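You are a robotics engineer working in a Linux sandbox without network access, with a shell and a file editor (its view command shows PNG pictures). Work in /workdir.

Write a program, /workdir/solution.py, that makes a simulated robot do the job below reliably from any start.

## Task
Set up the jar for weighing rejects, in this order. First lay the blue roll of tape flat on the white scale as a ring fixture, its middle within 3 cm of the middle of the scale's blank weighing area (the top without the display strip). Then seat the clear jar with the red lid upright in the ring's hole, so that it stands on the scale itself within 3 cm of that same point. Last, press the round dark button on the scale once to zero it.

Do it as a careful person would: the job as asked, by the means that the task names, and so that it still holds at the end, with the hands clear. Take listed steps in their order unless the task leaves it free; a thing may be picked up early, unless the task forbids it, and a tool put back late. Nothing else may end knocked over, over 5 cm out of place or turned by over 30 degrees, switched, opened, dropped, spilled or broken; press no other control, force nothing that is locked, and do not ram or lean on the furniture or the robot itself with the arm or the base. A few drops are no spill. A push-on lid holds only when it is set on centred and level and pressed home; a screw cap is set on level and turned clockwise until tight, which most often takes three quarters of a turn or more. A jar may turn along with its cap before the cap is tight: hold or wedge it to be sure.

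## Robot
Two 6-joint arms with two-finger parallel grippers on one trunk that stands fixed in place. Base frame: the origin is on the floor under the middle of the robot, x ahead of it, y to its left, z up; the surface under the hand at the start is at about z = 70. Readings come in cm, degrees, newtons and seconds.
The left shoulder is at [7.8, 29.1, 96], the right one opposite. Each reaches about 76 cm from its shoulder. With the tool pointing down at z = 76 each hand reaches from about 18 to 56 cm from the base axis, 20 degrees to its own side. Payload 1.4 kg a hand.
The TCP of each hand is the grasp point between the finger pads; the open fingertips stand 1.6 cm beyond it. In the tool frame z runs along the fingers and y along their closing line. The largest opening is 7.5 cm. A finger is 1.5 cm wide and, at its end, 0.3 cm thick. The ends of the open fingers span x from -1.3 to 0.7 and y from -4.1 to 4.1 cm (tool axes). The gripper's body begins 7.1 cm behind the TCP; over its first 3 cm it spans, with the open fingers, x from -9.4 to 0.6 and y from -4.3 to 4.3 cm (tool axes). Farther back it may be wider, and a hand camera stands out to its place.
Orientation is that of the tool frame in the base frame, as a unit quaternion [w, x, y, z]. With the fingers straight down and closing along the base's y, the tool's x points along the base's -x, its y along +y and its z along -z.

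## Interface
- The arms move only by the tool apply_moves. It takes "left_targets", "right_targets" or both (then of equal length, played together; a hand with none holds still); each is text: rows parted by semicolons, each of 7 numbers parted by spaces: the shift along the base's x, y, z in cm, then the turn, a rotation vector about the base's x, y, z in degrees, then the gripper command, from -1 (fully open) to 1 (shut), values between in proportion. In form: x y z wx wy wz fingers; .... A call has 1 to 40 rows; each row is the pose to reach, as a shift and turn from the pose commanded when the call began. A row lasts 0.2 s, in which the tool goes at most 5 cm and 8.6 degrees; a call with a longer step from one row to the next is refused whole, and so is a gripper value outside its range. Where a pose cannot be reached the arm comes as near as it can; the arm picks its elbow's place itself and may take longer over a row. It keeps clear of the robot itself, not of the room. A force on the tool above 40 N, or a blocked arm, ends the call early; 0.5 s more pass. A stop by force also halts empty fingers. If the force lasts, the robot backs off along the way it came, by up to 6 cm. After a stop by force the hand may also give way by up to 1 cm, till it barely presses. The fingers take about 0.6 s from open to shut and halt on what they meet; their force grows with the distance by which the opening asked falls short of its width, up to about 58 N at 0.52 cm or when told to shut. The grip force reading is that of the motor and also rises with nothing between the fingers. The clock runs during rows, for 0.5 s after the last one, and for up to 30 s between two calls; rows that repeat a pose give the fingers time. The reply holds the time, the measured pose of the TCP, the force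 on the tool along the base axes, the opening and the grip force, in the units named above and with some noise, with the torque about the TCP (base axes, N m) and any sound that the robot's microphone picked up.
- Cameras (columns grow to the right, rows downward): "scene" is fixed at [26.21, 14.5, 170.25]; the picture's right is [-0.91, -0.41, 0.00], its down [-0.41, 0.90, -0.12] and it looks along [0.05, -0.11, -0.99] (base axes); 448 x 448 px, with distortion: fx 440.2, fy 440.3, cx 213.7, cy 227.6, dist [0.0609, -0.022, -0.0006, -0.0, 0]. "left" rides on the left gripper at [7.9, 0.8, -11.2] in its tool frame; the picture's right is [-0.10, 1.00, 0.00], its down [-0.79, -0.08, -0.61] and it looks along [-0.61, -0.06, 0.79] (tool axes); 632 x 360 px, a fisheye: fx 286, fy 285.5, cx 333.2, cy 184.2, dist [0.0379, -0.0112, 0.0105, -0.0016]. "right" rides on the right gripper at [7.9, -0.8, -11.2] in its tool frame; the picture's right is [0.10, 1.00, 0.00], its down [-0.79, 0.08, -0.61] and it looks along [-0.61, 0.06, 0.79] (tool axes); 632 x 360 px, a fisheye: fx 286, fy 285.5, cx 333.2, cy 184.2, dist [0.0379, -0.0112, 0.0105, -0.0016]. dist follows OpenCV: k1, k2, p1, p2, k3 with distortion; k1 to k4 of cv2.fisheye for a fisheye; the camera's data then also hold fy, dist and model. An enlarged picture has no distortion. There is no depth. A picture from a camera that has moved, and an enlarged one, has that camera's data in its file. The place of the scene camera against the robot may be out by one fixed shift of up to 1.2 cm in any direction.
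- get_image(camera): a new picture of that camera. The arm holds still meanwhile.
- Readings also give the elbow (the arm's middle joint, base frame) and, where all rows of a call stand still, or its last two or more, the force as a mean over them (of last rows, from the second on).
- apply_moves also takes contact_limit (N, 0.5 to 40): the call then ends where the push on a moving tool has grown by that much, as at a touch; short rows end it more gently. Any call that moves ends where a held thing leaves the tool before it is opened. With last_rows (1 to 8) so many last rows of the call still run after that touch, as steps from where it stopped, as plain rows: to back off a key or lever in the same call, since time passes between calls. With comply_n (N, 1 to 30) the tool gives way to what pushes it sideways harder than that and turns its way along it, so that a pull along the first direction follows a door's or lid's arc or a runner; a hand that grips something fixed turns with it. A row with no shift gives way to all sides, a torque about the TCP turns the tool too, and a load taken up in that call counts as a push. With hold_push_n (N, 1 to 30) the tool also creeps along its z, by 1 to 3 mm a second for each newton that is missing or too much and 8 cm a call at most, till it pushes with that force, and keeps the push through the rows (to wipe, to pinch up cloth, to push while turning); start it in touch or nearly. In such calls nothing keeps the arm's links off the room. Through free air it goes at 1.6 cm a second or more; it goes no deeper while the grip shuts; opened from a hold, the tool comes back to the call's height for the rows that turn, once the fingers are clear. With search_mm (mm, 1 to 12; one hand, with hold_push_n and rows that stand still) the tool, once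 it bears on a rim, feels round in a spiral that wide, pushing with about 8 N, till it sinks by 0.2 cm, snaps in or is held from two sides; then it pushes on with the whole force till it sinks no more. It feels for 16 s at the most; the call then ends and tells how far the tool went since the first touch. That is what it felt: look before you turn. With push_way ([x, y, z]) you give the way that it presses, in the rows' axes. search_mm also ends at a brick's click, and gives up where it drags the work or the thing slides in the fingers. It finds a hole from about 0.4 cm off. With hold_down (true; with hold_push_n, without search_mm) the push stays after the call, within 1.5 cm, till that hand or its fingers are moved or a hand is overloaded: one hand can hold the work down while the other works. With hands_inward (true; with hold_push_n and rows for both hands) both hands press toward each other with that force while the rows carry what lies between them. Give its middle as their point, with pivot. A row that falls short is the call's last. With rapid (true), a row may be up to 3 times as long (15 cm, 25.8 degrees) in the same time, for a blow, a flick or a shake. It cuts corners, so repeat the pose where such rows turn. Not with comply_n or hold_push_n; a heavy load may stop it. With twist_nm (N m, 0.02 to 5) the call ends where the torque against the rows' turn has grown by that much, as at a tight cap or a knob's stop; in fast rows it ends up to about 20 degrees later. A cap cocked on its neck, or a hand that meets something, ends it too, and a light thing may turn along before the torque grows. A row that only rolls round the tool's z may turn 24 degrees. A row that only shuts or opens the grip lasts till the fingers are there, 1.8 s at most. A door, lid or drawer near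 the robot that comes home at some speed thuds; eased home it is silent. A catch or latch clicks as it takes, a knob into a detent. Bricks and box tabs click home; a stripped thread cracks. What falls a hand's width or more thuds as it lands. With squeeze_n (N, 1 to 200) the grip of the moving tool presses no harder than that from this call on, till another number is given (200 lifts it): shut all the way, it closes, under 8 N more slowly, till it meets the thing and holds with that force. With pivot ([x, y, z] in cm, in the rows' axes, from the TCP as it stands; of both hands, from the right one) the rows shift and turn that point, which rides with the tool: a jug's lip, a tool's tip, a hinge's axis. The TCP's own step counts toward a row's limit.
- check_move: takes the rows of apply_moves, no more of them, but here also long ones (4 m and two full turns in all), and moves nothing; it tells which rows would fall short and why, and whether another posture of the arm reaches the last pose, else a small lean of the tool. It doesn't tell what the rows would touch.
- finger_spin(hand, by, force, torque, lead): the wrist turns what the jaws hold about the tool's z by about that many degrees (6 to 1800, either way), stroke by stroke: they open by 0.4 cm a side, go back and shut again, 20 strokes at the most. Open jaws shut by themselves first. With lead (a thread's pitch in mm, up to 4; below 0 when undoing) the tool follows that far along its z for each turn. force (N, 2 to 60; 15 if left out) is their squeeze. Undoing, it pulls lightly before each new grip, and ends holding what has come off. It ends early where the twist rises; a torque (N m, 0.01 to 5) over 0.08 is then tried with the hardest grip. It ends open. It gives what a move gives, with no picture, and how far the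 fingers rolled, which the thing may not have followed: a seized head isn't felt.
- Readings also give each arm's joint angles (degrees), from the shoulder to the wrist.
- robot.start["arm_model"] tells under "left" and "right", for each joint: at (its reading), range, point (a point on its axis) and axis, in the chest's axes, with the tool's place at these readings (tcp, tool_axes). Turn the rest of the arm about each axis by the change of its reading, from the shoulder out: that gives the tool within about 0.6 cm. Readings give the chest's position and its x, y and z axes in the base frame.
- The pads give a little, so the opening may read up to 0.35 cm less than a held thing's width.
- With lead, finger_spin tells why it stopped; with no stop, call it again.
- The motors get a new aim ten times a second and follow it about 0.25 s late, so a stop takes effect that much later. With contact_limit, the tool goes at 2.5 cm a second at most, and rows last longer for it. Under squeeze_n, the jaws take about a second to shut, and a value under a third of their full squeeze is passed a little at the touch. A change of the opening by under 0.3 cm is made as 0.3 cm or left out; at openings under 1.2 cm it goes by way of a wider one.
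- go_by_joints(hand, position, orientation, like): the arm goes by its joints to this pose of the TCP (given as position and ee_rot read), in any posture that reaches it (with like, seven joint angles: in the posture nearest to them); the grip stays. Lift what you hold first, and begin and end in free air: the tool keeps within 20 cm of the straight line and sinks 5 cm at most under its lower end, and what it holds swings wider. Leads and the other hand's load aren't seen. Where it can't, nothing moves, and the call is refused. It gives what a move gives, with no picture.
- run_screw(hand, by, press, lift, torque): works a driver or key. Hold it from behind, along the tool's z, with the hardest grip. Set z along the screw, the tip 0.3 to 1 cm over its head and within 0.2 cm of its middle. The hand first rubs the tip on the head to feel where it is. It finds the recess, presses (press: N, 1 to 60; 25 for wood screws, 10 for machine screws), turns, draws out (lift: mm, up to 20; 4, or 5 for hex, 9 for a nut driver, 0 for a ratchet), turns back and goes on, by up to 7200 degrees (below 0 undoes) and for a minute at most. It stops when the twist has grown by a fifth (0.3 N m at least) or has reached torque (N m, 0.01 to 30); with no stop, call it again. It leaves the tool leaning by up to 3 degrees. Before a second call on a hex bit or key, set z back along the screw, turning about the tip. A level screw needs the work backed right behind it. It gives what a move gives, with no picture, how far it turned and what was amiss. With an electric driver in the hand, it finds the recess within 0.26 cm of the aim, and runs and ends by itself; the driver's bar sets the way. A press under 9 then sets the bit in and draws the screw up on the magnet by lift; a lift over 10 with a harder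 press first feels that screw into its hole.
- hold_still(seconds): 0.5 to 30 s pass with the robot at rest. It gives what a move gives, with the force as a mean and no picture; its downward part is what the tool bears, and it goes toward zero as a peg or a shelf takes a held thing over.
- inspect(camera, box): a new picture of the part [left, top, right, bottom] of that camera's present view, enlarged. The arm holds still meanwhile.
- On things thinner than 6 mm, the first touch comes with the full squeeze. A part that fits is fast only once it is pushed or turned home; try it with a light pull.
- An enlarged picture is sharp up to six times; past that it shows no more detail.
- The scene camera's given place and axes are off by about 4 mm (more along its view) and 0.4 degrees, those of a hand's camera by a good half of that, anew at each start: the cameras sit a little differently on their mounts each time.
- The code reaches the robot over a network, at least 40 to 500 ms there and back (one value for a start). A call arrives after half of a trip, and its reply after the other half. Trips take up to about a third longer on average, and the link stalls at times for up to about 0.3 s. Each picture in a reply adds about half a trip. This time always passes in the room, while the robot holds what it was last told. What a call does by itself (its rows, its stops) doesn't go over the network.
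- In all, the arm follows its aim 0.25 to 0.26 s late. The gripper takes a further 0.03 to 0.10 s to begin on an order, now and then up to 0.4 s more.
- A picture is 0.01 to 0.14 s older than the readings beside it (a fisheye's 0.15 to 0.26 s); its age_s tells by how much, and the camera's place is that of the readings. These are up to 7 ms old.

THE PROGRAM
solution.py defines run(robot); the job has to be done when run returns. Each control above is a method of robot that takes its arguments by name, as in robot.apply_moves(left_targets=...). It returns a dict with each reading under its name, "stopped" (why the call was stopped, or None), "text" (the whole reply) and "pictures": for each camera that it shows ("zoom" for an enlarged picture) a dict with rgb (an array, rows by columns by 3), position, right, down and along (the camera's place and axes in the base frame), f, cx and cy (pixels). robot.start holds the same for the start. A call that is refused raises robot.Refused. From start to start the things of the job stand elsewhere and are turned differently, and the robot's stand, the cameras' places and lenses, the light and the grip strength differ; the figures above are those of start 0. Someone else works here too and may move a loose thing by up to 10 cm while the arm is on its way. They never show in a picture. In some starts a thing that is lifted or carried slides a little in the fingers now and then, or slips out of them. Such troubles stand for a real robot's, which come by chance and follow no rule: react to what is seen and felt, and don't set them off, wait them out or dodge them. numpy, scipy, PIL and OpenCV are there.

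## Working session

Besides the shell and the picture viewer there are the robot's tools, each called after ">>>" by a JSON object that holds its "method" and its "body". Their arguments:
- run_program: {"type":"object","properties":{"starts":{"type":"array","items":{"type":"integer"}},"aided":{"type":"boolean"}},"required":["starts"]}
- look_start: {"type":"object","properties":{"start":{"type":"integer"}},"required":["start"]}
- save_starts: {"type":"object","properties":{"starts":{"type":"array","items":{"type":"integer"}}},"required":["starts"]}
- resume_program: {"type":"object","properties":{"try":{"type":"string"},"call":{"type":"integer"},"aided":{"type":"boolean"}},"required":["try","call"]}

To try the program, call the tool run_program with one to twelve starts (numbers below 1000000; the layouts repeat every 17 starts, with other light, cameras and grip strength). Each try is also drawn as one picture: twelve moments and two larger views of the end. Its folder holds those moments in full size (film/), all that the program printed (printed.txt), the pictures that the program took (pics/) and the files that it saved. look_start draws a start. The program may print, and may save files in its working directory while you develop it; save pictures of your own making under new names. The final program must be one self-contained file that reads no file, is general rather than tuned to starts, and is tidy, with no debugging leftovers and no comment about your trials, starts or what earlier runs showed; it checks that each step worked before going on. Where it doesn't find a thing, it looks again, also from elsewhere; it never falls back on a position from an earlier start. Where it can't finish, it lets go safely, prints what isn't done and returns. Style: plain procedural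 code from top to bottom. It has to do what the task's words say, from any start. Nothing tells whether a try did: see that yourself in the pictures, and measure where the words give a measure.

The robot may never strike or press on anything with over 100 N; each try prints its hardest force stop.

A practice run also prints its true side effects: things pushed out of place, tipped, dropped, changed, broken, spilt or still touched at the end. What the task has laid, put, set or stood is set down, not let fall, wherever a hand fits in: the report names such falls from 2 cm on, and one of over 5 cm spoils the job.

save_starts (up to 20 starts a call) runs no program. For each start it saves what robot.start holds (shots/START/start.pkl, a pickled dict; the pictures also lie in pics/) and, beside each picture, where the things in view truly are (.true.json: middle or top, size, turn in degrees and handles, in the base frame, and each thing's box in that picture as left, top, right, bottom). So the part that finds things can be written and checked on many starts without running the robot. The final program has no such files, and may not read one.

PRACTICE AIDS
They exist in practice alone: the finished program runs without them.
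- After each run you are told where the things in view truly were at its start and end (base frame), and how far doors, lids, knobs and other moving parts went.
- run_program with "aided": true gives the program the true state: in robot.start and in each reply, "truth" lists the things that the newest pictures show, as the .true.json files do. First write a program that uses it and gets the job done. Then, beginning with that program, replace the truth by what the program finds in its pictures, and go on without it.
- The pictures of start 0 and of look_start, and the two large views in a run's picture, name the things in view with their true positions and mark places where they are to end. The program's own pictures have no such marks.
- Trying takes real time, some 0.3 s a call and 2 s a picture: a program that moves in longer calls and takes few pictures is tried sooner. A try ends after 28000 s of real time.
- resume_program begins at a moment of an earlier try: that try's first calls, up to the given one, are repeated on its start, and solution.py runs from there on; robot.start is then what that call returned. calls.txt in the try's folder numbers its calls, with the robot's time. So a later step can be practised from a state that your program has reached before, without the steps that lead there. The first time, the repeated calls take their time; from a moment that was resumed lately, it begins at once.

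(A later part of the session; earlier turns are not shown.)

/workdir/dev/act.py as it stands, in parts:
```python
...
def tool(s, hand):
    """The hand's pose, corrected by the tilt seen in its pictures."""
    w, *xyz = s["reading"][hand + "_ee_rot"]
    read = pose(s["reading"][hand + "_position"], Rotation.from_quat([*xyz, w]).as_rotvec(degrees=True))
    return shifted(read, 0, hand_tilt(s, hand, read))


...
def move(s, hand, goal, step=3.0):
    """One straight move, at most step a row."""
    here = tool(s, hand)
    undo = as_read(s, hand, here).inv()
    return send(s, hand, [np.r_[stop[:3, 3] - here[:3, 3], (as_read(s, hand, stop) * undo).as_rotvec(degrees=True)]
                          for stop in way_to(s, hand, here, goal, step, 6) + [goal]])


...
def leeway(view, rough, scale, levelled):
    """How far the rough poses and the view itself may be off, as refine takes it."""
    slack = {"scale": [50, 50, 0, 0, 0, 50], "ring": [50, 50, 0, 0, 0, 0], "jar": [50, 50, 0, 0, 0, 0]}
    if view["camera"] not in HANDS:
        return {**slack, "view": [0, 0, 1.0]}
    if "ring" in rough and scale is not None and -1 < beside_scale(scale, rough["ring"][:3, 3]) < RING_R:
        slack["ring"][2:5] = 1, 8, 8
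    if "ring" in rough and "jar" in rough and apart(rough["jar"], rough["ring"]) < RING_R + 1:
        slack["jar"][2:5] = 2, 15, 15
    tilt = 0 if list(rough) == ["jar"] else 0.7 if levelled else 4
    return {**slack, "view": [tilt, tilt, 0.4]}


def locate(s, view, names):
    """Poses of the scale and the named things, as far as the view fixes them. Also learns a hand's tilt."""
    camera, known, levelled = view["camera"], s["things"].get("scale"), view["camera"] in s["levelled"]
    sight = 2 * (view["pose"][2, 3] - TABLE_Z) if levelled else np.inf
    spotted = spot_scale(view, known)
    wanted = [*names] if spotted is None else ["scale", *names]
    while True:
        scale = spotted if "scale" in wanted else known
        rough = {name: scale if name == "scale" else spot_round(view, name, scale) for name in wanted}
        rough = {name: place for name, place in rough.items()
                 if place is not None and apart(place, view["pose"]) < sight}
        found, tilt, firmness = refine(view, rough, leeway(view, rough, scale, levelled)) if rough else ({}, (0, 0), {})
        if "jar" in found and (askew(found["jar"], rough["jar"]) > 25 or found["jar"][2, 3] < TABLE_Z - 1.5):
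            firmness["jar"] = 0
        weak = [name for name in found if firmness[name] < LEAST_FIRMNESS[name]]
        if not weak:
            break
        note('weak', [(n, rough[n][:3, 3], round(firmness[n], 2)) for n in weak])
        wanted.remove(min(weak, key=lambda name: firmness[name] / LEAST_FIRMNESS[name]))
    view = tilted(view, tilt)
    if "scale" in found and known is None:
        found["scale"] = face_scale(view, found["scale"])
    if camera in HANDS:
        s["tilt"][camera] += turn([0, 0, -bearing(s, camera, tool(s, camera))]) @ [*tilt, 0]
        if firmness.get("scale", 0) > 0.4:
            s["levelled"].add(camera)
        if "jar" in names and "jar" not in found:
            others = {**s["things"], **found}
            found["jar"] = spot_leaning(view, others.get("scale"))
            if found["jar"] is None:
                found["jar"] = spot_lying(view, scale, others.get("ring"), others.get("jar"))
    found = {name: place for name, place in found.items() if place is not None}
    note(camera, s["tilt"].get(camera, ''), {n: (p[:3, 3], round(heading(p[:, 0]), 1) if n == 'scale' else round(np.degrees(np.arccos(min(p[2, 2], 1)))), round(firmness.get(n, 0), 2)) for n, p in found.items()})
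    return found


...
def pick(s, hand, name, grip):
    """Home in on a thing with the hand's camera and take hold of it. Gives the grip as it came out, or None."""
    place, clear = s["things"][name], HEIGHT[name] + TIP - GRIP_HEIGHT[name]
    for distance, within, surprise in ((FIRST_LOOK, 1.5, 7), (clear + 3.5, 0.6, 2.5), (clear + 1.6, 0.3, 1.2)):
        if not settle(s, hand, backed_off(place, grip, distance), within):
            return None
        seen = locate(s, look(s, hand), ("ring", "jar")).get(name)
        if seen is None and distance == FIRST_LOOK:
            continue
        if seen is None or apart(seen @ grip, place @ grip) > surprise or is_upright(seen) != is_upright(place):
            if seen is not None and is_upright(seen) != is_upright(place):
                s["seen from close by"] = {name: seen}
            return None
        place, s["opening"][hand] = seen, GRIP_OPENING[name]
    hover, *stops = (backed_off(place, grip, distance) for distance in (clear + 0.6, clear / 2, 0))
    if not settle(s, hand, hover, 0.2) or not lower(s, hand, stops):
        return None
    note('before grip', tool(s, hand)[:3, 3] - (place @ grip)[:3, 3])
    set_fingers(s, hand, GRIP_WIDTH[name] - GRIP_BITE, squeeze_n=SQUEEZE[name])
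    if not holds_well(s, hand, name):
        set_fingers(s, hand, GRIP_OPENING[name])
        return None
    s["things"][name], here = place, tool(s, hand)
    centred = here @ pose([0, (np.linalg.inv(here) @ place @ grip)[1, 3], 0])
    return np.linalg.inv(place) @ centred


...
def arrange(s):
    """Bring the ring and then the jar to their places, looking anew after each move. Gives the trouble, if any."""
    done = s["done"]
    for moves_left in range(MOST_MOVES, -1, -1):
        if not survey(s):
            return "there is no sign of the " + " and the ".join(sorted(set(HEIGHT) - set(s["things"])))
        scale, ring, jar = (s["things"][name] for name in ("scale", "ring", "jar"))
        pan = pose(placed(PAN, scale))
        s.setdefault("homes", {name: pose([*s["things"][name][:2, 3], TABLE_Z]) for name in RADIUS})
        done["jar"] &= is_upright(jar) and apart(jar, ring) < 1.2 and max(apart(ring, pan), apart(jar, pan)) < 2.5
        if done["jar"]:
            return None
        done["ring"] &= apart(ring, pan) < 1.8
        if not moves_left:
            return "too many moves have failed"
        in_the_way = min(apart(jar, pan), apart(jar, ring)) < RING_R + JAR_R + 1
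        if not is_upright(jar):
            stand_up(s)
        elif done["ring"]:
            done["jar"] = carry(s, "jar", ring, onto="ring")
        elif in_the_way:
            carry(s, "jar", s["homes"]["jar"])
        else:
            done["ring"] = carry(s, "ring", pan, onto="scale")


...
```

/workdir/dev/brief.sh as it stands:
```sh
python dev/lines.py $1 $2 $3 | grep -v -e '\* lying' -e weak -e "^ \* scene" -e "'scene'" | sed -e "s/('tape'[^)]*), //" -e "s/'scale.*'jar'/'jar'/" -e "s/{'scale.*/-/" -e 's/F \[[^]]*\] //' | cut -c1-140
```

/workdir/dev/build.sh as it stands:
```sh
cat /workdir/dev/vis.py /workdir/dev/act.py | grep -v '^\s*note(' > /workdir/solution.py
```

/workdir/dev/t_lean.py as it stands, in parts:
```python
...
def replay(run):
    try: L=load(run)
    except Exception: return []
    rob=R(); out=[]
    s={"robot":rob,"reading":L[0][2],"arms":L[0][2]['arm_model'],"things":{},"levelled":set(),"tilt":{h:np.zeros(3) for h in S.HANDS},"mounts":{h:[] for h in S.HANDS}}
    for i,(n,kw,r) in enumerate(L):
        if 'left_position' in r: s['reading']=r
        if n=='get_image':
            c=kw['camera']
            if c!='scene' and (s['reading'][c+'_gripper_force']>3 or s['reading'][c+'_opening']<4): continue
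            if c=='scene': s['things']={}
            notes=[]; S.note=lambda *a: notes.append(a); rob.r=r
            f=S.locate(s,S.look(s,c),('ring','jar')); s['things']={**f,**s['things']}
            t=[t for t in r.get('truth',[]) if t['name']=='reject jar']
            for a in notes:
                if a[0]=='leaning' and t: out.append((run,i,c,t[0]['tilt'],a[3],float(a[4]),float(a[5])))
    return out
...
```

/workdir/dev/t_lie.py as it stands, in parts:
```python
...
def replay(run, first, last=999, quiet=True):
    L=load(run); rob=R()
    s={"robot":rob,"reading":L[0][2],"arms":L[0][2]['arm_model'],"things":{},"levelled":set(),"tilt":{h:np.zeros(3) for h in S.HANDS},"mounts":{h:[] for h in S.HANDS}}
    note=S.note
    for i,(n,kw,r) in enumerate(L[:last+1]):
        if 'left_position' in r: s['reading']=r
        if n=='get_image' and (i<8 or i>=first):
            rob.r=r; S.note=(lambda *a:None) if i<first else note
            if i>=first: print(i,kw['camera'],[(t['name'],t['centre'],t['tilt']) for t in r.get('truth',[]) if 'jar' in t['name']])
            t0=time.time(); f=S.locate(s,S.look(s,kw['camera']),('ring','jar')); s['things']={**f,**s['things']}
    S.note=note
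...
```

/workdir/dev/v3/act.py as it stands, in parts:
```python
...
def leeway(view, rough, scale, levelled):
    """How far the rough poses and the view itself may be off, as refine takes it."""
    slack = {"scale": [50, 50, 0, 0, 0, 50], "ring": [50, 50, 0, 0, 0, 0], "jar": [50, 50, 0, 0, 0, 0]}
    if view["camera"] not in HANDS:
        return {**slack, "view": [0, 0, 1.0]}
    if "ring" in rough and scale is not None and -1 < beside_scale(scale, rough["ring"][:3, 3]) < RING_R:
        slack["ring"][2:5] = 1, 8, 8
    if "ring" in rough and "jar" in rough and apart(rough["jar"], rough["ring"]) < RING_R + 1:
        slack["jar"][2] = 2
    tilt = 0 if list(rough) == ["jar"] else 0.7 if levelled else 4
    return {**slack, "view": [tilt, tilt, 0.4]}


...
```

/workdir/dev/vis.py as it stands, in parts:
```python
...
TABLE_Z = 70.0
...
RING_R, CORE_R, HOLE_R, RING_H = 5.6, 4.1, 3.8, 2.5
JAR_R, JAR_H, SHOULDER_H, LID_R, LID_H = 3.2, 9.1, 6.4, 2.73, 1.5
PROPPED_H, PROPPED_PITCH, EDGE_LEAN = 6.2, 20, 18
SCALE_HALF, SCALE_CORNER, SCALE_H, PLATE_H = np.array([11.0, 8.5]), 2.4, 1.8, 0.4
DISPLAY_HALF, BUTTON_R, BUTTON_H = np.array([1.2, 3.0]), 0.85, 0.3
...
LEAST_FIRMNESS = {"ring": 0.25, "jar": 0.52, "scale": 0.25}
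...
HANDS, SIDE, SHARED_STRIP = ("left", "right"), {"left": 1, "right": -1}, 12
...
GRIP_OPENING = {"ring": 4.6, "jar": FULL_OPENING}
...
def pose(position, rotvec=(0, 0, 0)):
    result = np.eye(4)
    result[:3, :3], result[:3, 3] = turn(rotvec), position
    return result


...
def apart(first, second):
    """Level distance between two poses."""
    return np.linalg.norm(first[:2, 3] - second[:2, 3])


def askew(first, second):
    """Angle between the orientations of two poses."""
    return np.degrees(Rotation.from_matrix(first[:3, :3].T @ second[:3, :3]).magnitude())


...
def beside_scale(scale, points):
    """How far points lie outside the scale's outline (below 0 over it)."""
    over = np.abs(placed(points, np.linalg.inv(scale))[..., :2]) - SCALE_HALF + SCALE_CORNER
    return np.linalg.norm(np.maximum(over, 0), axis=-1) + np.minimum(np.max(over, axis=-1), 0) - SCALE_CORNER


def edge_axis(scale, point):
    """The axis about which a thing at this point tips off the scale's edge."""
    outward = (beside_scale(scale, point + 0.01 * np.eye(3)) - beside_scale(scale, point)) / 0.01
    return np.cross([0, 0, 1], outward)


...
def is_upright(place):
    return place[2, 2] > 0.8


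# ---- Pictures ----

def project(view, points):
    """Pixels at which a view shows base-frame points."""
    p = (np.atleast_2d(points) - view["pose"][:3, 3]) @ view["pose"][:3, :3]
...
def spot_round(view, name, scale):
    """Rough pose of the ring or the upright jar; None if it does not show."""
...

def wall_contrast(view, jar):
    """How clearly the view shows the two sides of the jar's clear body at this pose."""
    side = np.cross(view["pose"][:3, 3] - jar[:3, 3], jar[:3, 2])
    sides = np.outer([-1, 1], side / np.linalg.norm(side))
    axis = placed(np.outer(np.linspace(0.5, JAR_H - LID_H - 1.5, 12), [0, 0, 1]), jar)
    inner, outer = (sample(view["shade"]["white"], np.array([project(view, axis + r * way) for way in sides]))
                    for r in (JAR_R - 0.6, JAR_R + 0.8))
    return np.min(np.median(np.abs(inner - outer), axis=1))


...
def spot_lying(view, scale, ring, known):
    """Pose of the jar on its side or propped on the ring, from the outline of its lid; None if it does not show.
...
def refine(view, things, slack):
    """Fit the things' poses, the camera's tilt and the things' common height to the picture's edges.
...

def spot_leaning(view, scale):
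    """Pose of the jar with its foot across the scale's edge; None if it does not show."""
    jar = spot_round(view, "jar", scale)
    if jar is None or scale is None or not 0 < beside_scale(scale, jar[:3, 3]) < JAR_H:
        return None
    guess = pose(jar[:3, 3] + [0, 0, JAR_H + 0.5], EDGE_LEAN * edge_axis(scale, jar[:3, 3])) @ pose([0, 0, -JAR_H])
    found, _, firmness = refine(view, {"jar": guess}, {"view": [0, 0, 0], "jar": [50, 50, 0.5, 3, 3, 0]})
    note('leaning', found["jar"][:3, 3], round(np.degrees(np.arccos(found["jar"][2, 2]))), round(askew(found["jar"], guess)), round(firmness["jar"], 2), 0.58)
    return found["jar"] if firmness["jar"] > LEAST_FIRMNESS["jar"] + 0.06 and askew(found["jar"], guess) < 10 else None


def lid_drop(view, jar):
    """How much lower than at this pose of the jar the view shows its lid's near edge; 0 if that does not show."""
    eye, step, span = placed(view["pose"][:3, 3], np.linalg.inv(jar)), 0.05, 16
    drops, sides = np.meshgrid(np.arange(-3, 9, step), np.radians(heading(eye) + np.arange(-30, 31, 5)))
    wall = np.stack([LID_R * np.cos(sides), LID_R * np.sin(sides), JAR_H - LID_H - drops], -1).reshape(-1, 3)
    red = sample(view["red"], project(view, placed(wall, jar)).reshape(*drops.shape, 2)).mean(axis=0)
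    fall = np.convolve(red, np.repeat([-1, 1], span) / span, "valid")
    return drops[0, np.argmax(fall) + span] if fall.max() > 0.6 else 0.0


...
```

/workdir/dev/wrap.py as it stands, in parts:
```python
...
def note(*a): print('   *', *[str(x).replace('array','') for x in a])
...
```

View /workdir/pics/m1.png

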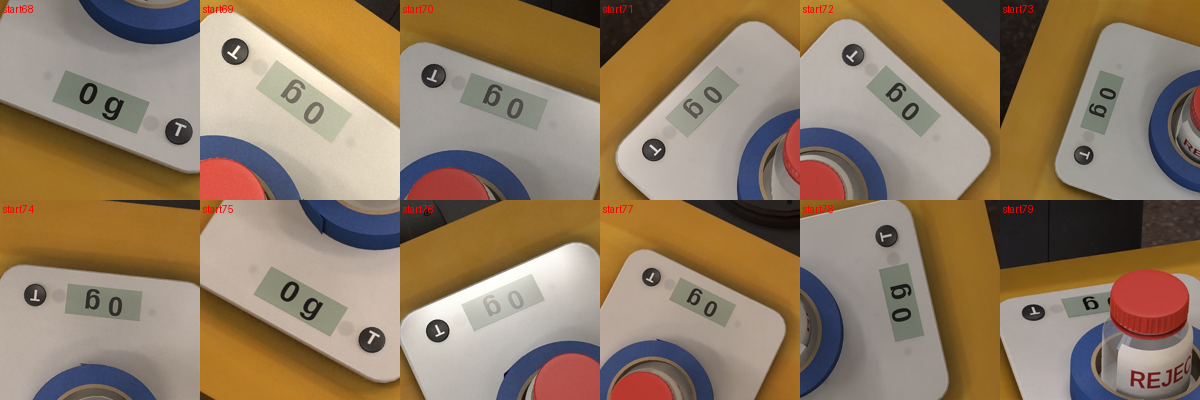

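```bash
cd /workdir && mkdir -p dev/v5 && cp dev/vis.py dev/act.py dev/v5/ && python - <<'EOF'
def sub(path, pairs):
    s=open(path).read()
    for a,b in pairs:
        assert s.count(a)==1,(a,s.count(a))
        s=s.replace(a,b)
    open(path,'w').write(s)
s=open('dev/vis.py').read()
a=s.index('def spot_leaning'); b=s.index('def lid_drop')
s=s[:a]+'''def spot_leaning(view, scale, ring):
    """Pose of the jar caught aslant in the ring's hole, or with its foot on the scale's edge; None if neither shows."""
    jar = spot_round(view, "jar", scale)
    if jar is not None and is_caught(jar, ring):
        lean = RING_LEAN * np.cross([0, 0, 1], jar[:3, 3] - ring[:3, 3]) / apart(jar, ring)
    elif jar is not None and scale is not None and 0 < beside_scale(scale, jar[:3, 3]) < JAR_H:
        lean = EDGE_LEAN * edge_axis(scale, jar[:3, 3])
    else:
        return None
    guess = pose(jar[:3, 3] + [0, 0, JAR_H + 0.5], lean) @ pose([0, 0, -JAR_H])
    found, _, firmness = refine(view, {"jar": guess}, {"view": [0, 0, 0], "jar": [50, 50, 0.5, 3, 3, 0]})
    note('leaning', found["jar"][:3, 3], round(np.degrees(np.arccos(found["jar"][2, 2]))), round(askew(found["jar"], guess)), round(firmness["jar"], 2), found["jar"][:2, 2])
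    return found["jar"] if firmness["jar"] > LEAST_FIRMNESS["jar"] and askew(found["jar"], guess) < 12 else None


'''+s[b:]
open('dev/vis.py','w').write(s)
sub('dev/vis.py',[
('''PROPPED_H, PROPPED_PITCH, EDGE_LEAN = 6.2, 20, 18
''','''PROPPED_H, PROPPED_PITCH, EDGE_LEAN, RING_LEAN, SEAT_PLAY = 6.2, 20, 18, 25, 1.2
'''),
('''    return place[2, 2] > 0.8
''','''    return place[2, 2] > 0.8


def is_caught(jar, ring):
    """Whether the jar's lid is over the ring's hole, but too far off its middle for the jar to stand straight."""
    return ring is not None and SEAT_PLAY < apart(jar @ pose([0, 0, JAR_H]), ring) < HOLE_R - 0.4
'''),
])
sub('dev/act.py',[
('''        slack["jar"][2:5] = 2, 15, 15
''','''        slack["jar"][2] = 2
'''),
('''        if "jar" in found and (askew(found["jar"], rough["jar"]) > 25 or found["jar"][2, 3] < TABLE_Z - 1.5):
''','''        if "jar" in found and found["jar"][2, 3] < TABLE_Z - 1.5:
'''),
('''        if "jar" in names and "jar" not in found:
            others = {**s["things"], **found}
            found["jar"] = spot_leaning(view, others.get("scale"))
            if found["jar"] is None:
                found["jar"] = spot_lying(view, scale, others.get("ring"), others.get("jar"))
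''','''    if "jar" in names:
        found["jar"] = judge_jar(s, view, found)
'''),
('''def locate(s, view, names):''','''def judge_jar(s, view, found):
    """The jar's pose: upright as found if it can stand so, else leaning, else lying; None if it does not show."""
    scale, ring = (found.get(name, s["things"].get(name)) for name in ("scale", "ring"))
    jar = found.get("jar")
    if jar is None or is_caught(jar, ring):
        jar = spot_leaning(view, scale, ring)
    if jar is None and view["camera"] in HANDS:
        jar = spot_lying(view, scale, ring, s["things"].get("jar"))
    return jar


def locate(s, view, names):'''),
('''        done["jar"] &= is_upright(jar) and apart(jar, ring) < 1.2 and max(apart(ring, pan), apart(jar, pan)) < 2.5
''','''        seated = is_upright(jar) and apart(jar @ pose([0, 0, JAR_H]), ring) < SEAT_PLAY
        done["jar"] &= seated and max(apart(ring, pan), apart(jar, pan)) < 2.5
'''),
])
EOF
cat dev/vis.py dev/act.py dev/wrap.py > solution.py
python dev/t_lie.py 30_64 161 221 2>&1 | grep -v -e weak -e '\* lying' | sed -e "s/{'scale.*'jar'/'jar'/" -e "s/{'scale.*/-/" -e "s/, ('jar lid.*//" -e "s/{'ring.*'jar'/'jar'/" | cut -c1-130
```

```text
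161 scene [('reject jar', [42.7, 7.2, 76.7], 23)
   * leaning [45.06  5.88 73.15] 25 1 1.0 [-0.34  0.26]
   * scene  'jar': (([45.06,  5.88, 73.15]), 25, 1.0)}
162 left [('reject jar', [42.7, 7.2, 76.7], 23)
   * leaning [44.24  5.44 72.66] 26 1 1.0 [-0.34  0.28]
   * left [2.72 3.02 0.  ] 'jar': (([44.24,  5.44, 72.66]), 26, 0)}
163 right [('reject jar', [42.7, 7.2, 76.7], 23)
   * leaning [46.62  5.6  72.35] 25 5 0.81 [-0.33  0.26]
   * right [-2.45 -1.56  0.  ] 'jar': (([46.62,  5.6 , 72.35]), 25, 0)}
165 left [('reject jar', [42.7, 7.2, 76.7], 23)
   * leaning [44.05  5.28 72.66] 26 1 0.97 [-0.36  0.24]
   * left [3.26 2.84 0.  ] 'jar': (([44.05,  5.28, 72.66]), 26, 0.97)}
167 left [('reject jar', [42.7, 7.2, 76.7], 23)
   * leaning [44.12  5.22 72.89] 25 1 1.0 [-0.36  0.23]
   * left [3.22 3.14 0.  ] 'jar': (([44.12,  5.22, 72.89]), 25, 0)}
169 left [('reject jar', [42.7, 7.2, 76.7], 23)
   * left [3.   3.57 0.  ] {'ring': (([42.89,  5.88, 72.35]), 0, 0.52)}
171 scene [('reject jar', [42.7, 7.2, 76.7], 23)
   * leaning [45.05  5.88 73.15] 25 1 1.0 [-0.34  0.26]
   * scene  'jar': (([45.05,  5.88, 73.15]), 25, 1.0)}
172 left [('reject jar', [42.7, 7.2, 76.7], 23)
   * leaning [44.29  5.59 72.55] 26 2 1.0 [-0.34  0.28]
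   * left [2.81 3.31 0.  ] 'jar': (([44.29,  5.59, 72.55]), 26, 0)}
173 right [('reject jar', [42.7, 7.2, 76.7], 23)
   * leaning [46.62  5.63 72.39] 25 5 0.81 [-0.33  0.25]
   * right [-2.4 -1.6  0. ] 'jar': (([46.62,  5.63, 72.39]), 25, 0)}
175 right [('reject jar', [42.7, 7.2, 76.7], 23)
   * leaning [43.87  6.15 72.63] 21 7 0.88 [-0.31  0.19]
   * right [-2.57 -0.91  0.  ] 'jar': (([43.87,  6.15, 72.63]), 21, 0)}
177 right [('reject jar', [42.7, 7.2, 76.7], 23)
   * right [-2.57 -0.91  0.  ] {}
179 scene [('reject jar', [42.7, 7.2, 76.7], 23)
   * leaning [45.04  5.89 73.16] 25 1 1.0 [-0.34  0.26]
   * scene  'jar': (([45.04,  5.89, 73.16]), 25, 1.0)}
180 left [('reject jar', [42.7, 7.2, 76.7], 23)
   * leaning [44.16  5.76 72.65] 26 1 1.0 [-0.34  0.28]
   * left [2.77 3.23 0.  ] 'jar': (([44.16,  5.76, 72.65]), 26, 0)}
181 right [('reject jar', [42.7, 7.2, 76.7], 23)
   * leaning [46.38  5.37 72.44] 24 6 0.77 [-0.32  0.24]
   * right [-2.46 -1.48  0.  ] 'jar': (([46.38,  5.37, 72.44]), 24, 0)}
183 left [('reject jar', [42.7, 7.2, 76.7], 23)
   * leaning [43.79  5.38 72.95] 25 2 1.0 [-0.33  0.26]
   * left [2.77 3.3  0.  ] 'jar': (([43.79,  5.38, 72.95]), 25, 1.0)}
185 scene [('reject jar', [42.7, 7.2, 76.7], 23)
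   * leaning [45.05  5.88 73.15] 25 1 1.0 [-0.34  0.26]
   * scene  'jar': (([45.05,  5.88, 73.15]), 25, 1.0)}
186 left [('reject jar', [42.7, 7.2, 76.7], 23)
   * leaning [44.41  5.7  72.54] 26 1 0.93 [-0.36  0.26]
   * left [2.69 3.39 0.  ] 'jar': (([44.41,  5.7 , 72.54]), 26, 0)}
187 right [('reject jar', [42.7, 7.2, 76.7], 23)
   * leaning [46.39  5.51 72.42] 23 4 0.82 [-0.32  0.23]
   * right [-2.43 -1.62  0.  ] 'jar': (([46.39,  5.51, 72.42]), 23, 0)}
189 right [('reject jar', [42.7, 7.2, 76.7], 23)
   * leaning [44.2   5.72 72.65] 25 4 0.97 [-0.34  0.25]
   * right [-2.14 -0.93  0.  ] 'jar': (([44.2 ,  5.72, 72.65]), 25, 0)}
191 right [('reject jar', [42.7, 7.2, 76.7], 23)
   * right [-2.14 -0.93  0.  ] {}
193 scene [('reject jar', [42.7, 7.2, 76.7], 23)
   * leaning [45.04  5.87 73.14] 25 1 1.0 [-0.34  0.26]
   * scene  'jar': (([45.04,  5.87, 73.14]), 25, 1.0)}
194 left [('reject jar', [42.7, 7.2, 76.7], 23)
   * leaning [44.35  5.72 72.57] 26 1 0.97 [-0.35  0.26]
   * left [2.68 3.37 0.  ] 'jar': (([44.35,  5.72, 72.57]), 26, 0)}
195 right [('reject jar', [42.7, 7.2, 76.7], 23)
   * leaning [46.45  5.6  72.46] 23 3 0.75 [-0.33  0.2 ]
   * right [-2.36 -1.51  0.  ] 'jar': (([46.45,  5.6 , 72.46]), 23, 0)}
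197 left [('reject jar', [42.7, 7.2, 76.7], 23)
   * leaning [43.58  5.31 72.72] 24 1 1.0 [-0.33  0.24]
   * left [3.25 3.14 0.  ] 'jar': (([43.58,  5.31, 72.72]), 24, 0.74)}
199 left [('reject jar', [42.7, 7.2, 76.7], 23)
   * leaning [43.53  5.32 72.55] 23 2 0.94 [-0.3   0.26]
   * left [3.67 2.79 0.  ] 'jar': (([43.53,  5.32, 72.55]), 23, 0)}
201 left [('reject jar', [42.7, 7.2, 76.7], 23)
   * leaning [44.17  5.46 73.26] 26 7 0.83 [-0.37  0.22]
   * left [3.17 3.04 0.  ] 'jar': (([44.17,  5.46, 73.26]), 26, 0)}
204 scene [('reject jar', [42.7, 7.2, 76.7], 23)
   * leaning [45.07  5.88 73.15] 25 1 1.0 [-0.34  0.26]
   * scene  'jar': (([45.07,  5.88, 73.15]), 25, 1.0)}
205 left [('reject jar', [42.7, 7.2, 76.7], 23)
   * leaning [44.39  5.99 72.63] 26 1 0.93 [-0.36  0.25]
   * left [2.76 3.17 0.  ] 'jar': (([44.39,  5.99, 72.63]), 26, 0)}
206 right [('reject jar', [42.7, 7.2, 76.7], 23)
   * leaning [46.07  4.97 72.71] 23 3 0.69 [-0.3   0.25]
   * right [-2.39 -1.67  0.  ] 'jar': (([46.07,  4.97, 72.71]), 23, 0)}
208 right [('reject jar', [42.7, 7.2, 76.7], 23)
   * leaning [43.96  6.25 72.77] 20 6 0.68 [-0.31  0.15]
   * right [-2.84 -1.59  0.  ] 'jar': (([43.96,  6.25, 72.77]), 20, 0)}
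210 right [('reject jar', [42.7, 7.2, 76.7], 23)
   * right [-2.87 -1.15  0.  ] -
212 scene [('reject jar', [42.7, 7.2, 76.7], 23)
   * leaning [45.07  5.88 73.14] 25 1 1.0 [-0.34  0.26]
   * scene  'jar': (([45.07,  5.88, 73.14]), 25, 1.0)}
213 left [('reject jar', [42.7, 7.2, 76.7], 23)
   * leaning [44.53  5.72 72.54] 26 1 1.0 [-0.36  0.26]
   * left [2.67 3.12 0.  ] 'jar': (([44.53,  5.72, 72.54]), 26, 0)}
214 right [('reject jar', [42.7, 7.2, 76.7], 23)
   * leaning [46.49  5.28 72.45] 25 3 0.78 [-0.32  0.26]
   * right [-2.53 -1.52  0.  ] 'jar': (([46.49,  5.28, 72.45]), 25, 0)}
216 left [('reject jar', [42.7, 7.2, 76.7], 23)
   * left [2.58 3.74 0.  ] 'jar': (([48.88,  4.9 , 76.29]), 63, 0)}
218 scene [('reject jar', [42.7, 7.2, 76.7], 23)
   * leaning [45.05  5.88 73.15] 25 1 1.0 [-0.34  0.26]
   * scene  'jar': (([45.05,  5.88, 73.15]), 25, 1.0)}
219 left [('reject jar', [42.7, 7.2, 76.7], 23)
   * leaning [44.21  5.77 72.6 ] 26 1 1.0 [-0.35  0.26]
   * left [2.61 3.49 0.  ] 'jar': (([44.21,  5.77, 72.6 ]), 26, 0)}
220 right [('reject jar', [42.7, 7.2, 76.7], 23)
   * leaning [46.5   5.39 72.47] 24 3 0.82 [-0.33  0.25]
   * right [-2.44 -1.61  0.  ] 'jar': (([46.5 ,  5.39, 72.47]), 24, 0)}
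```

```bash
cd /workdir && python - <<'EOF'
def sub(path, pairs):
    s=open(path).read()
    for a,b in pairs:
        assert s.count(a)==1,(a,s.count(a))
        s=s.replace(a,b)
    open(path,'w').write(s)
s=open('dev/vis.py').read()
a=s.index('def spot_leaning'); b=s.index('def lid_drop')
s=s[:a]+s[b:]
s=s.replace('''def wall_contrast(view, jar):''','''def spot_leaning(view, scale, ring):
    """Rough pose of the jar if it is caught in the ring's hole or has its foot on the scale's edge; else None."""
    jar = spot_round(view, "jar", scale)
    if jar is not None and is_caught(jar, ring):
        lean = RING_LEAN * np.cross([0, 0, 1], jar[:3, 3] - ring[:3, 3]) / apart(jar, ring)
    elif jar is not None and scale is not None and 0 < beside_scale(scale, jar[:3, 3]) < JAR_H:
        lean = EDGE_LEAN * edge_axis(scale, jar[:3, 3])
    else:
        return None
    return pose(jar[:3, 3] + [0, 0, JAR_H + 0.5], lean) @ pose([0, 0, -JAR_H])


def wall_contrast(view, jar):''')
open('dev/vis.py','w').write(s)
s=open('dev/act.py').read()
a=s.index('def judge_jar'); b=s.index('def locate')
s=s[:a]+'''def judge_jar(s, view, found, firmness):
    """The jar's pose, standing, leaning or lying, as the view bears out best; None if it does not show."""
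    scale, ring = (found.get(name, s["things"].get(name)) for name in ("scale", "ring"))
    jar, known = found.get("jar"), s["things"].get("jar")
    if jar is None or is_caught(jar, ring):
        jar, firmness = None, LEAST_FIRMNESS["jar"]
    leaned = known is not None and is_upright(known) and known[2, 2] < 0.98
    rough = known if leaned else spot_leaning(view, scale, ring) if firmness < 0.65 else None
    if rough is not None:
        leaning, _, rival = refine(view, {"jar": rough}, {"view": [0, 0, 0], "jar": [50, 50, 0.5, 3, 3, 0]})
        note('leaning', leaning["jar"][:3, 3], round(np.degrees(np.arccos(leaning["jar"][2, 2]))), round(askew(leaning["jar"], rough)), round(rival["jar"], 2), round(firmness + 0.05, 2))
        if rival["jar"] > firmness + 0.05 and askew(leaning["jar"], rough) < 12:
            return leaning["jar"]
    return spot_lying(view, scale, ring, known) if jar is None and view["camera"] in HANDS else jar


'''+s[b:]
open('dev/act.py','w').write(s)
sub('dev/act.py',[
('judge_jar(s, view, found)\n','judge_jar(s, view, found, firmness.get("jar"))\n'),
('''        place, s["opening"][hand] = seen, GRIP_OPENING[name]
''','''        place = s["things"][name] = seen
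        s["opening"][hand] = GRIP_OPENING[name]
'''),
('''    s["things"][name], here = place, tool(s, hand)
''','''    here = tool(s, hand)
'''),
])
s=open('dev/t_lie.py').read()
s=s.replace("t0=time.time(); f=","s['things']={} if kw['camera']=='scene' else s['things']; f=").replace("s['things']={**f,**s['things']}","s['things']={**f,**s['things'],**({'jar':f['jar']} if 'jar' in f and L[i-1][0]!='get_image' else {})}")
open('dev/t_lie.py','w').write(s)
s=open('dev/t_lean.py').read()
s=s.replace("s['things']={**f,**s['things']}","s['things']={**f,**s['things'],**({'jar':f['jar']} if 'jar' in f and L[i-1][0]!='get_image' else {})}").replace("r[4]<10","r[4]<12")
open('dev/t_lean.py','w').write(s)
EOF
cat dev/vis.py dev/act.py dev/wrap.py > solution.py
python dev/t_lie.py 30_64 84 221 2>&1 | grep -v -e weak -e '\* lying' | sed -e "s/{'scale.*'jar'/'jar'/" -e "s/{'scale.*/-/" -e "s/, ('jar lid.*//" -e "s/{'ring.*'jar'/'jar'/" -e "s/\[('reject jar', //" | awk '/^[0-9]/{printf "\n%s %s %s", $1,$2,$NF; next} /leaning/{printf " L %s/%s", $(NF-1), $NF; next} {sub(/.*jar.: /,""); printf " => %s", $0}' | cut -c1-110 | awk '$1<132 || $1>160'
```

```text
84 scene 16) L 0.55/0.6 => (([24.63, 10.51, 70.86]), 0, 0.55)}
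85 left 16) L 0.56/0.57 =>    * left [2.6  2.79 0.  ] -
86 right 16) L 0.23/0.57 =>    * right [-2.45 -1.61  0.  ] -
88 left 16) L 0.52/0.57 =>    * left [3.15 2.85 0.  ] -
90 left 16) L 0.51/0.57 =>    * left [3.28 2.75 0.  ] -
92 scene 16) L 0.55/0.6 => (([24.63, 10.51, 70.86]), 0, 0.55)}
93 left 16) L 0.58/0.57 => (([26.18, 10.48, 71.03]), 17, 0)}
94 right 16) L 0.22/0.57 =>    * right [-2.45 -1.67  0.  ] -
96 right 16) L 0.87/0.57 => (([26.23, 10.51, 70.53]), 16, 0)}
98 right 16) L 0.84/0.57 => (([26.22, 10.65, 70.34]), 17, 0)}
104 scene 16) L 0.55/0.6 => (([24.63, 10.51, 70.85]), 0, 0.55)}
105 left 16) L 0.61/0.57 => (([26.19, 10.38, 70.98]), 17, 0)}
106 right 16) L 0.2/0.57 =>    * right [-2.66 -1.38  0.  ] -
108 left 16) L 0.5/0.57 =>    * left [3.71 2.76 0.  ] -
110 left 16) L 0.48/0.57 =>    * left [3.88 2.86 0.  ] -
112 scene 16) L 0.55/0.6 => (([24.62, 10.51, 70.86]), 0, 0.55)}
113 left 16) L 0.66/0.57 => (([26.19, 10.54, 70.98]), 17, 0)}
114 right 16) L 0.17/0.57 =>    * right [-2.55 -1.66  0.  ] -
116 right 16) L 0.49/0.57 =>    * right [-2.59 -1.78  0.  ] -
118 right 16) L 0.43/0.57 =>    * right [-2.59 -1.78  0.  ] {}
120 scene 16) L 0.55/0.6 => (([24.62, 10.51, 70.85]), 0, 0.55)}
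121 left 16) L 0.68/0.57 => (([26.21, 10.38, 71.  ]), 17, 0)}
122 right 16) L 0.16/0.57 =>    * right [-2.42 -1.75  0.  ] -
124 left 16) => (([23.43,  9.66, 70.02]), 0, 0.67)}
126 left 16) => (([23.38,  9.56, 70.25]), 0, 0.8)}
128 left 16) => (([23.39,  9.54, 70.3 ]), 0, 0.68)}
161 scene 23) L 1.0/0.57 => (([45.05,  5.88, 73.16]), 25, 1.0)}
162 left 23) L 1.0/0.57 => (([44.26,  5.62, 72.58]), 26, 0)}
163 right 23) L 0.8/0.57 => (([46.46,  5.28, 72.56]), 25, 0)}
165 left 23) L 0.97/0.57 => (([43.98,  5.2 , 72.68]), 26, 0.97)}
167 left 23) L 1.0/0.57 => (([44.09,  5.22, 72.88]), 25, 0)}
169 left 23) L 0.93/0.57 => (([44.06,  5.25, 73.31]), 26, 0)}
171 scene 23) L 1.0/0.57 => (([45.05,  5.88, 73.15]), 25, 1.0)}
172 left 23) L 1.0/0.57 => (([44.39,  5.72, 72.56]), 27, 0)}
173 right 23) L 0.8/0.57 => (([46.4 ,  5.23, 72.57]), 25, 0)}
175 right 23) L 0.9/0.57 => (([44.12,  6.35, 72.57]), 22, 0)}
177 right 23) L 0.78/0.57 => (([44.5 ,  6.79, 72.28]), 23, 0)}
179 scene 23) L 1.0/0.57 => (([45.05,  5.89, 73.16]), 25, 1.0)}
180 left 23) L 1.0/0.57 => (([44.25,  5.89, 72.66]), 26, 0)}
181 right 23) L 0.74/0.57 => (([46.14,  4.92, 72.64]), 24, 0)}
183 left 23) L 1.0/0.57 => (([43.9 ,  5.53, 72.95]), 25, 1.0)}
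185 scene 23) L 1.0/0.57 => (([45.05,  5.88, 73.15]), 25, 1.0)}
186 left 23) L 0.93/0.57 => (([44.39,  5.65, 72.53]), 26, 0)}
187 right 23) L 0.79/0.57 => (([46.27,  5.2 , 72.54]), 24, 0)}
189 right 23) L 1.0/0.57 => (([44.45,  5.93, 72.61]), 25, 0)}
191 right 23) L 0.77/0.57 => (([44.79,  6.49, 72.34]), 25, 0)}
193 scene 23) L 1.0/0.57 => (([45.04,  5.87, 73.15]), 25, 1.0)}
194 left 23) L 0.97/0.57 => (([44.33,  5.71, 72.57]), 26, 0)}
195 right 23) L 0.74/0.57 => (([46.34,  5.19, 72.6 ]), 25, 0)}
197 left 23) L 1.0/0.57 => (([43.56,  5.28, 72.73]), 24, 0.72)}
199 left 23) L 0.97/0.57 => (([43.48,  5.48, 72.49]), 22, 0)}
201 left 23) L 0.9/0.57 => (([43.64,  5.03, 73.1 ]), 24, 0)}
204 scene 23) L 1.0/0.57 => (([45.07,  5.88, 73.14]), 25, 1.0)}
205 left 23) L 0.93/0.57 => (([44.33,  5.83, 72.62]), 26, 0)}
206 right 23) L 0.74/0.57 => (([46.12,  5.03, 72.69]), 23, 0)}
208 right 23) L 0.68/0.57 => (([43.94,  6.21, 72.79]), 20, 0)}
210 right 23) L 1.0/0.57 => (([43.95,  6.53, 72.23]), 20, 0)}
212 scene 23) L 1.0/0.57 => (([45.06,  5.88, 73.14]), 25, 1.0)}
213 left 23) L 1.0/0.57 => (([44.51,  5.57, 72.55]), 27, 0)}
214 right 23) L 0.75/0.57 => (([46.38,  5.08, 72.55]), 25, 0)}
216 left 23) L 0.79/0.57 => (([43.69,  5.14, 73.38]), 26, 0)}
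218 scene 23) L 1.0/0.57 => (([45.05,  5.88, 73.15]), 25, 1.0)}
219 left 23) L 1.0/0.57 => (([44.25,  5.78, 72.59]), 26, 0)}
220 right 23) L 0.83/0.57 => (([46.36,  5.15, 72.58]), 24, 0)}
```

```bash
cd /workdir && time OMP_NUM_THREADS=1 OPENBLAS_NUM_THREADS=1 timeout 570 python dev/t_lean.py 021 022 023 031 | cut -c1-420; (cat dev/vis.py dev/act.py dev/wrap.py dev/scen.py; echo 'SCENARIOS=[("jar",[0,1.5,3.2]),("jar",[1.6,0,3.2]),("jar",[-1.5,-0.5,3.2]),("jar",[-3,10.8,-1.3]),("jar",[1.2,-1.2,3.2]),("jar",[0,2.4,3.2]),("jar",[-1.2,1.2,3.2])]') > solution.py; python -c "import solution"
```

```text
upright 83 accepted 7
   ('21_6', 3, 'scene', 0, 3, 0.68, 0.57)
   ('21_6', 45, 'scene', 0, 3, 0.68, 0.57)
   ('22_7', 76, 'left', 0, 6, 0.6, 0.57)
   ('22_6', 3, 'scene', 0, 3, 0.72, 0.58)
   ('22_6', 47, 'scene', 0, 3, 0.78, 0.57)
   ('22_6', 67, 'scene', 0, 2, 0.7, 0.62)
   ('23_52', 133, 'left', 0, 3, 0.76, 0.61)
  closest [('22_6', 47, 'scene', 0, 3, 0.78, 0.57), ('23_52', 133, 'left', 0, 3, 0.76, 0.61), ('22_6', 3, 'scene', 0, 3, 0.72, 0.58), ('21_6', 3, 'scene', 0, 3, 0.68, 0.57), ('21_6', 45, 'scene', 0, 3, 0.68, 0.57), ('22_6', 67, 'scene', 0, 2, 0.7, 0.62)]
fallen 81 accepted 0
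  closest [('21_3', 108, 'left', 61, 4, 0.31, 0.57), ('21_6', 117, 'left', 61, 4, 0.29, 0.57), ('21_3', 93, 'left', 61, 4, 0.29, 0.57), ('21_3', 132, 'left', 61, 4, 0.29, 0.57), ('21_3', 162, 'left', 61, 4, 0.29, 0.57), ('21_3', 168, 'left', 61, 3, 0.29, 0.57)]
real	3m33.134s
user	6m45.510s
sys	0m11.470s
```

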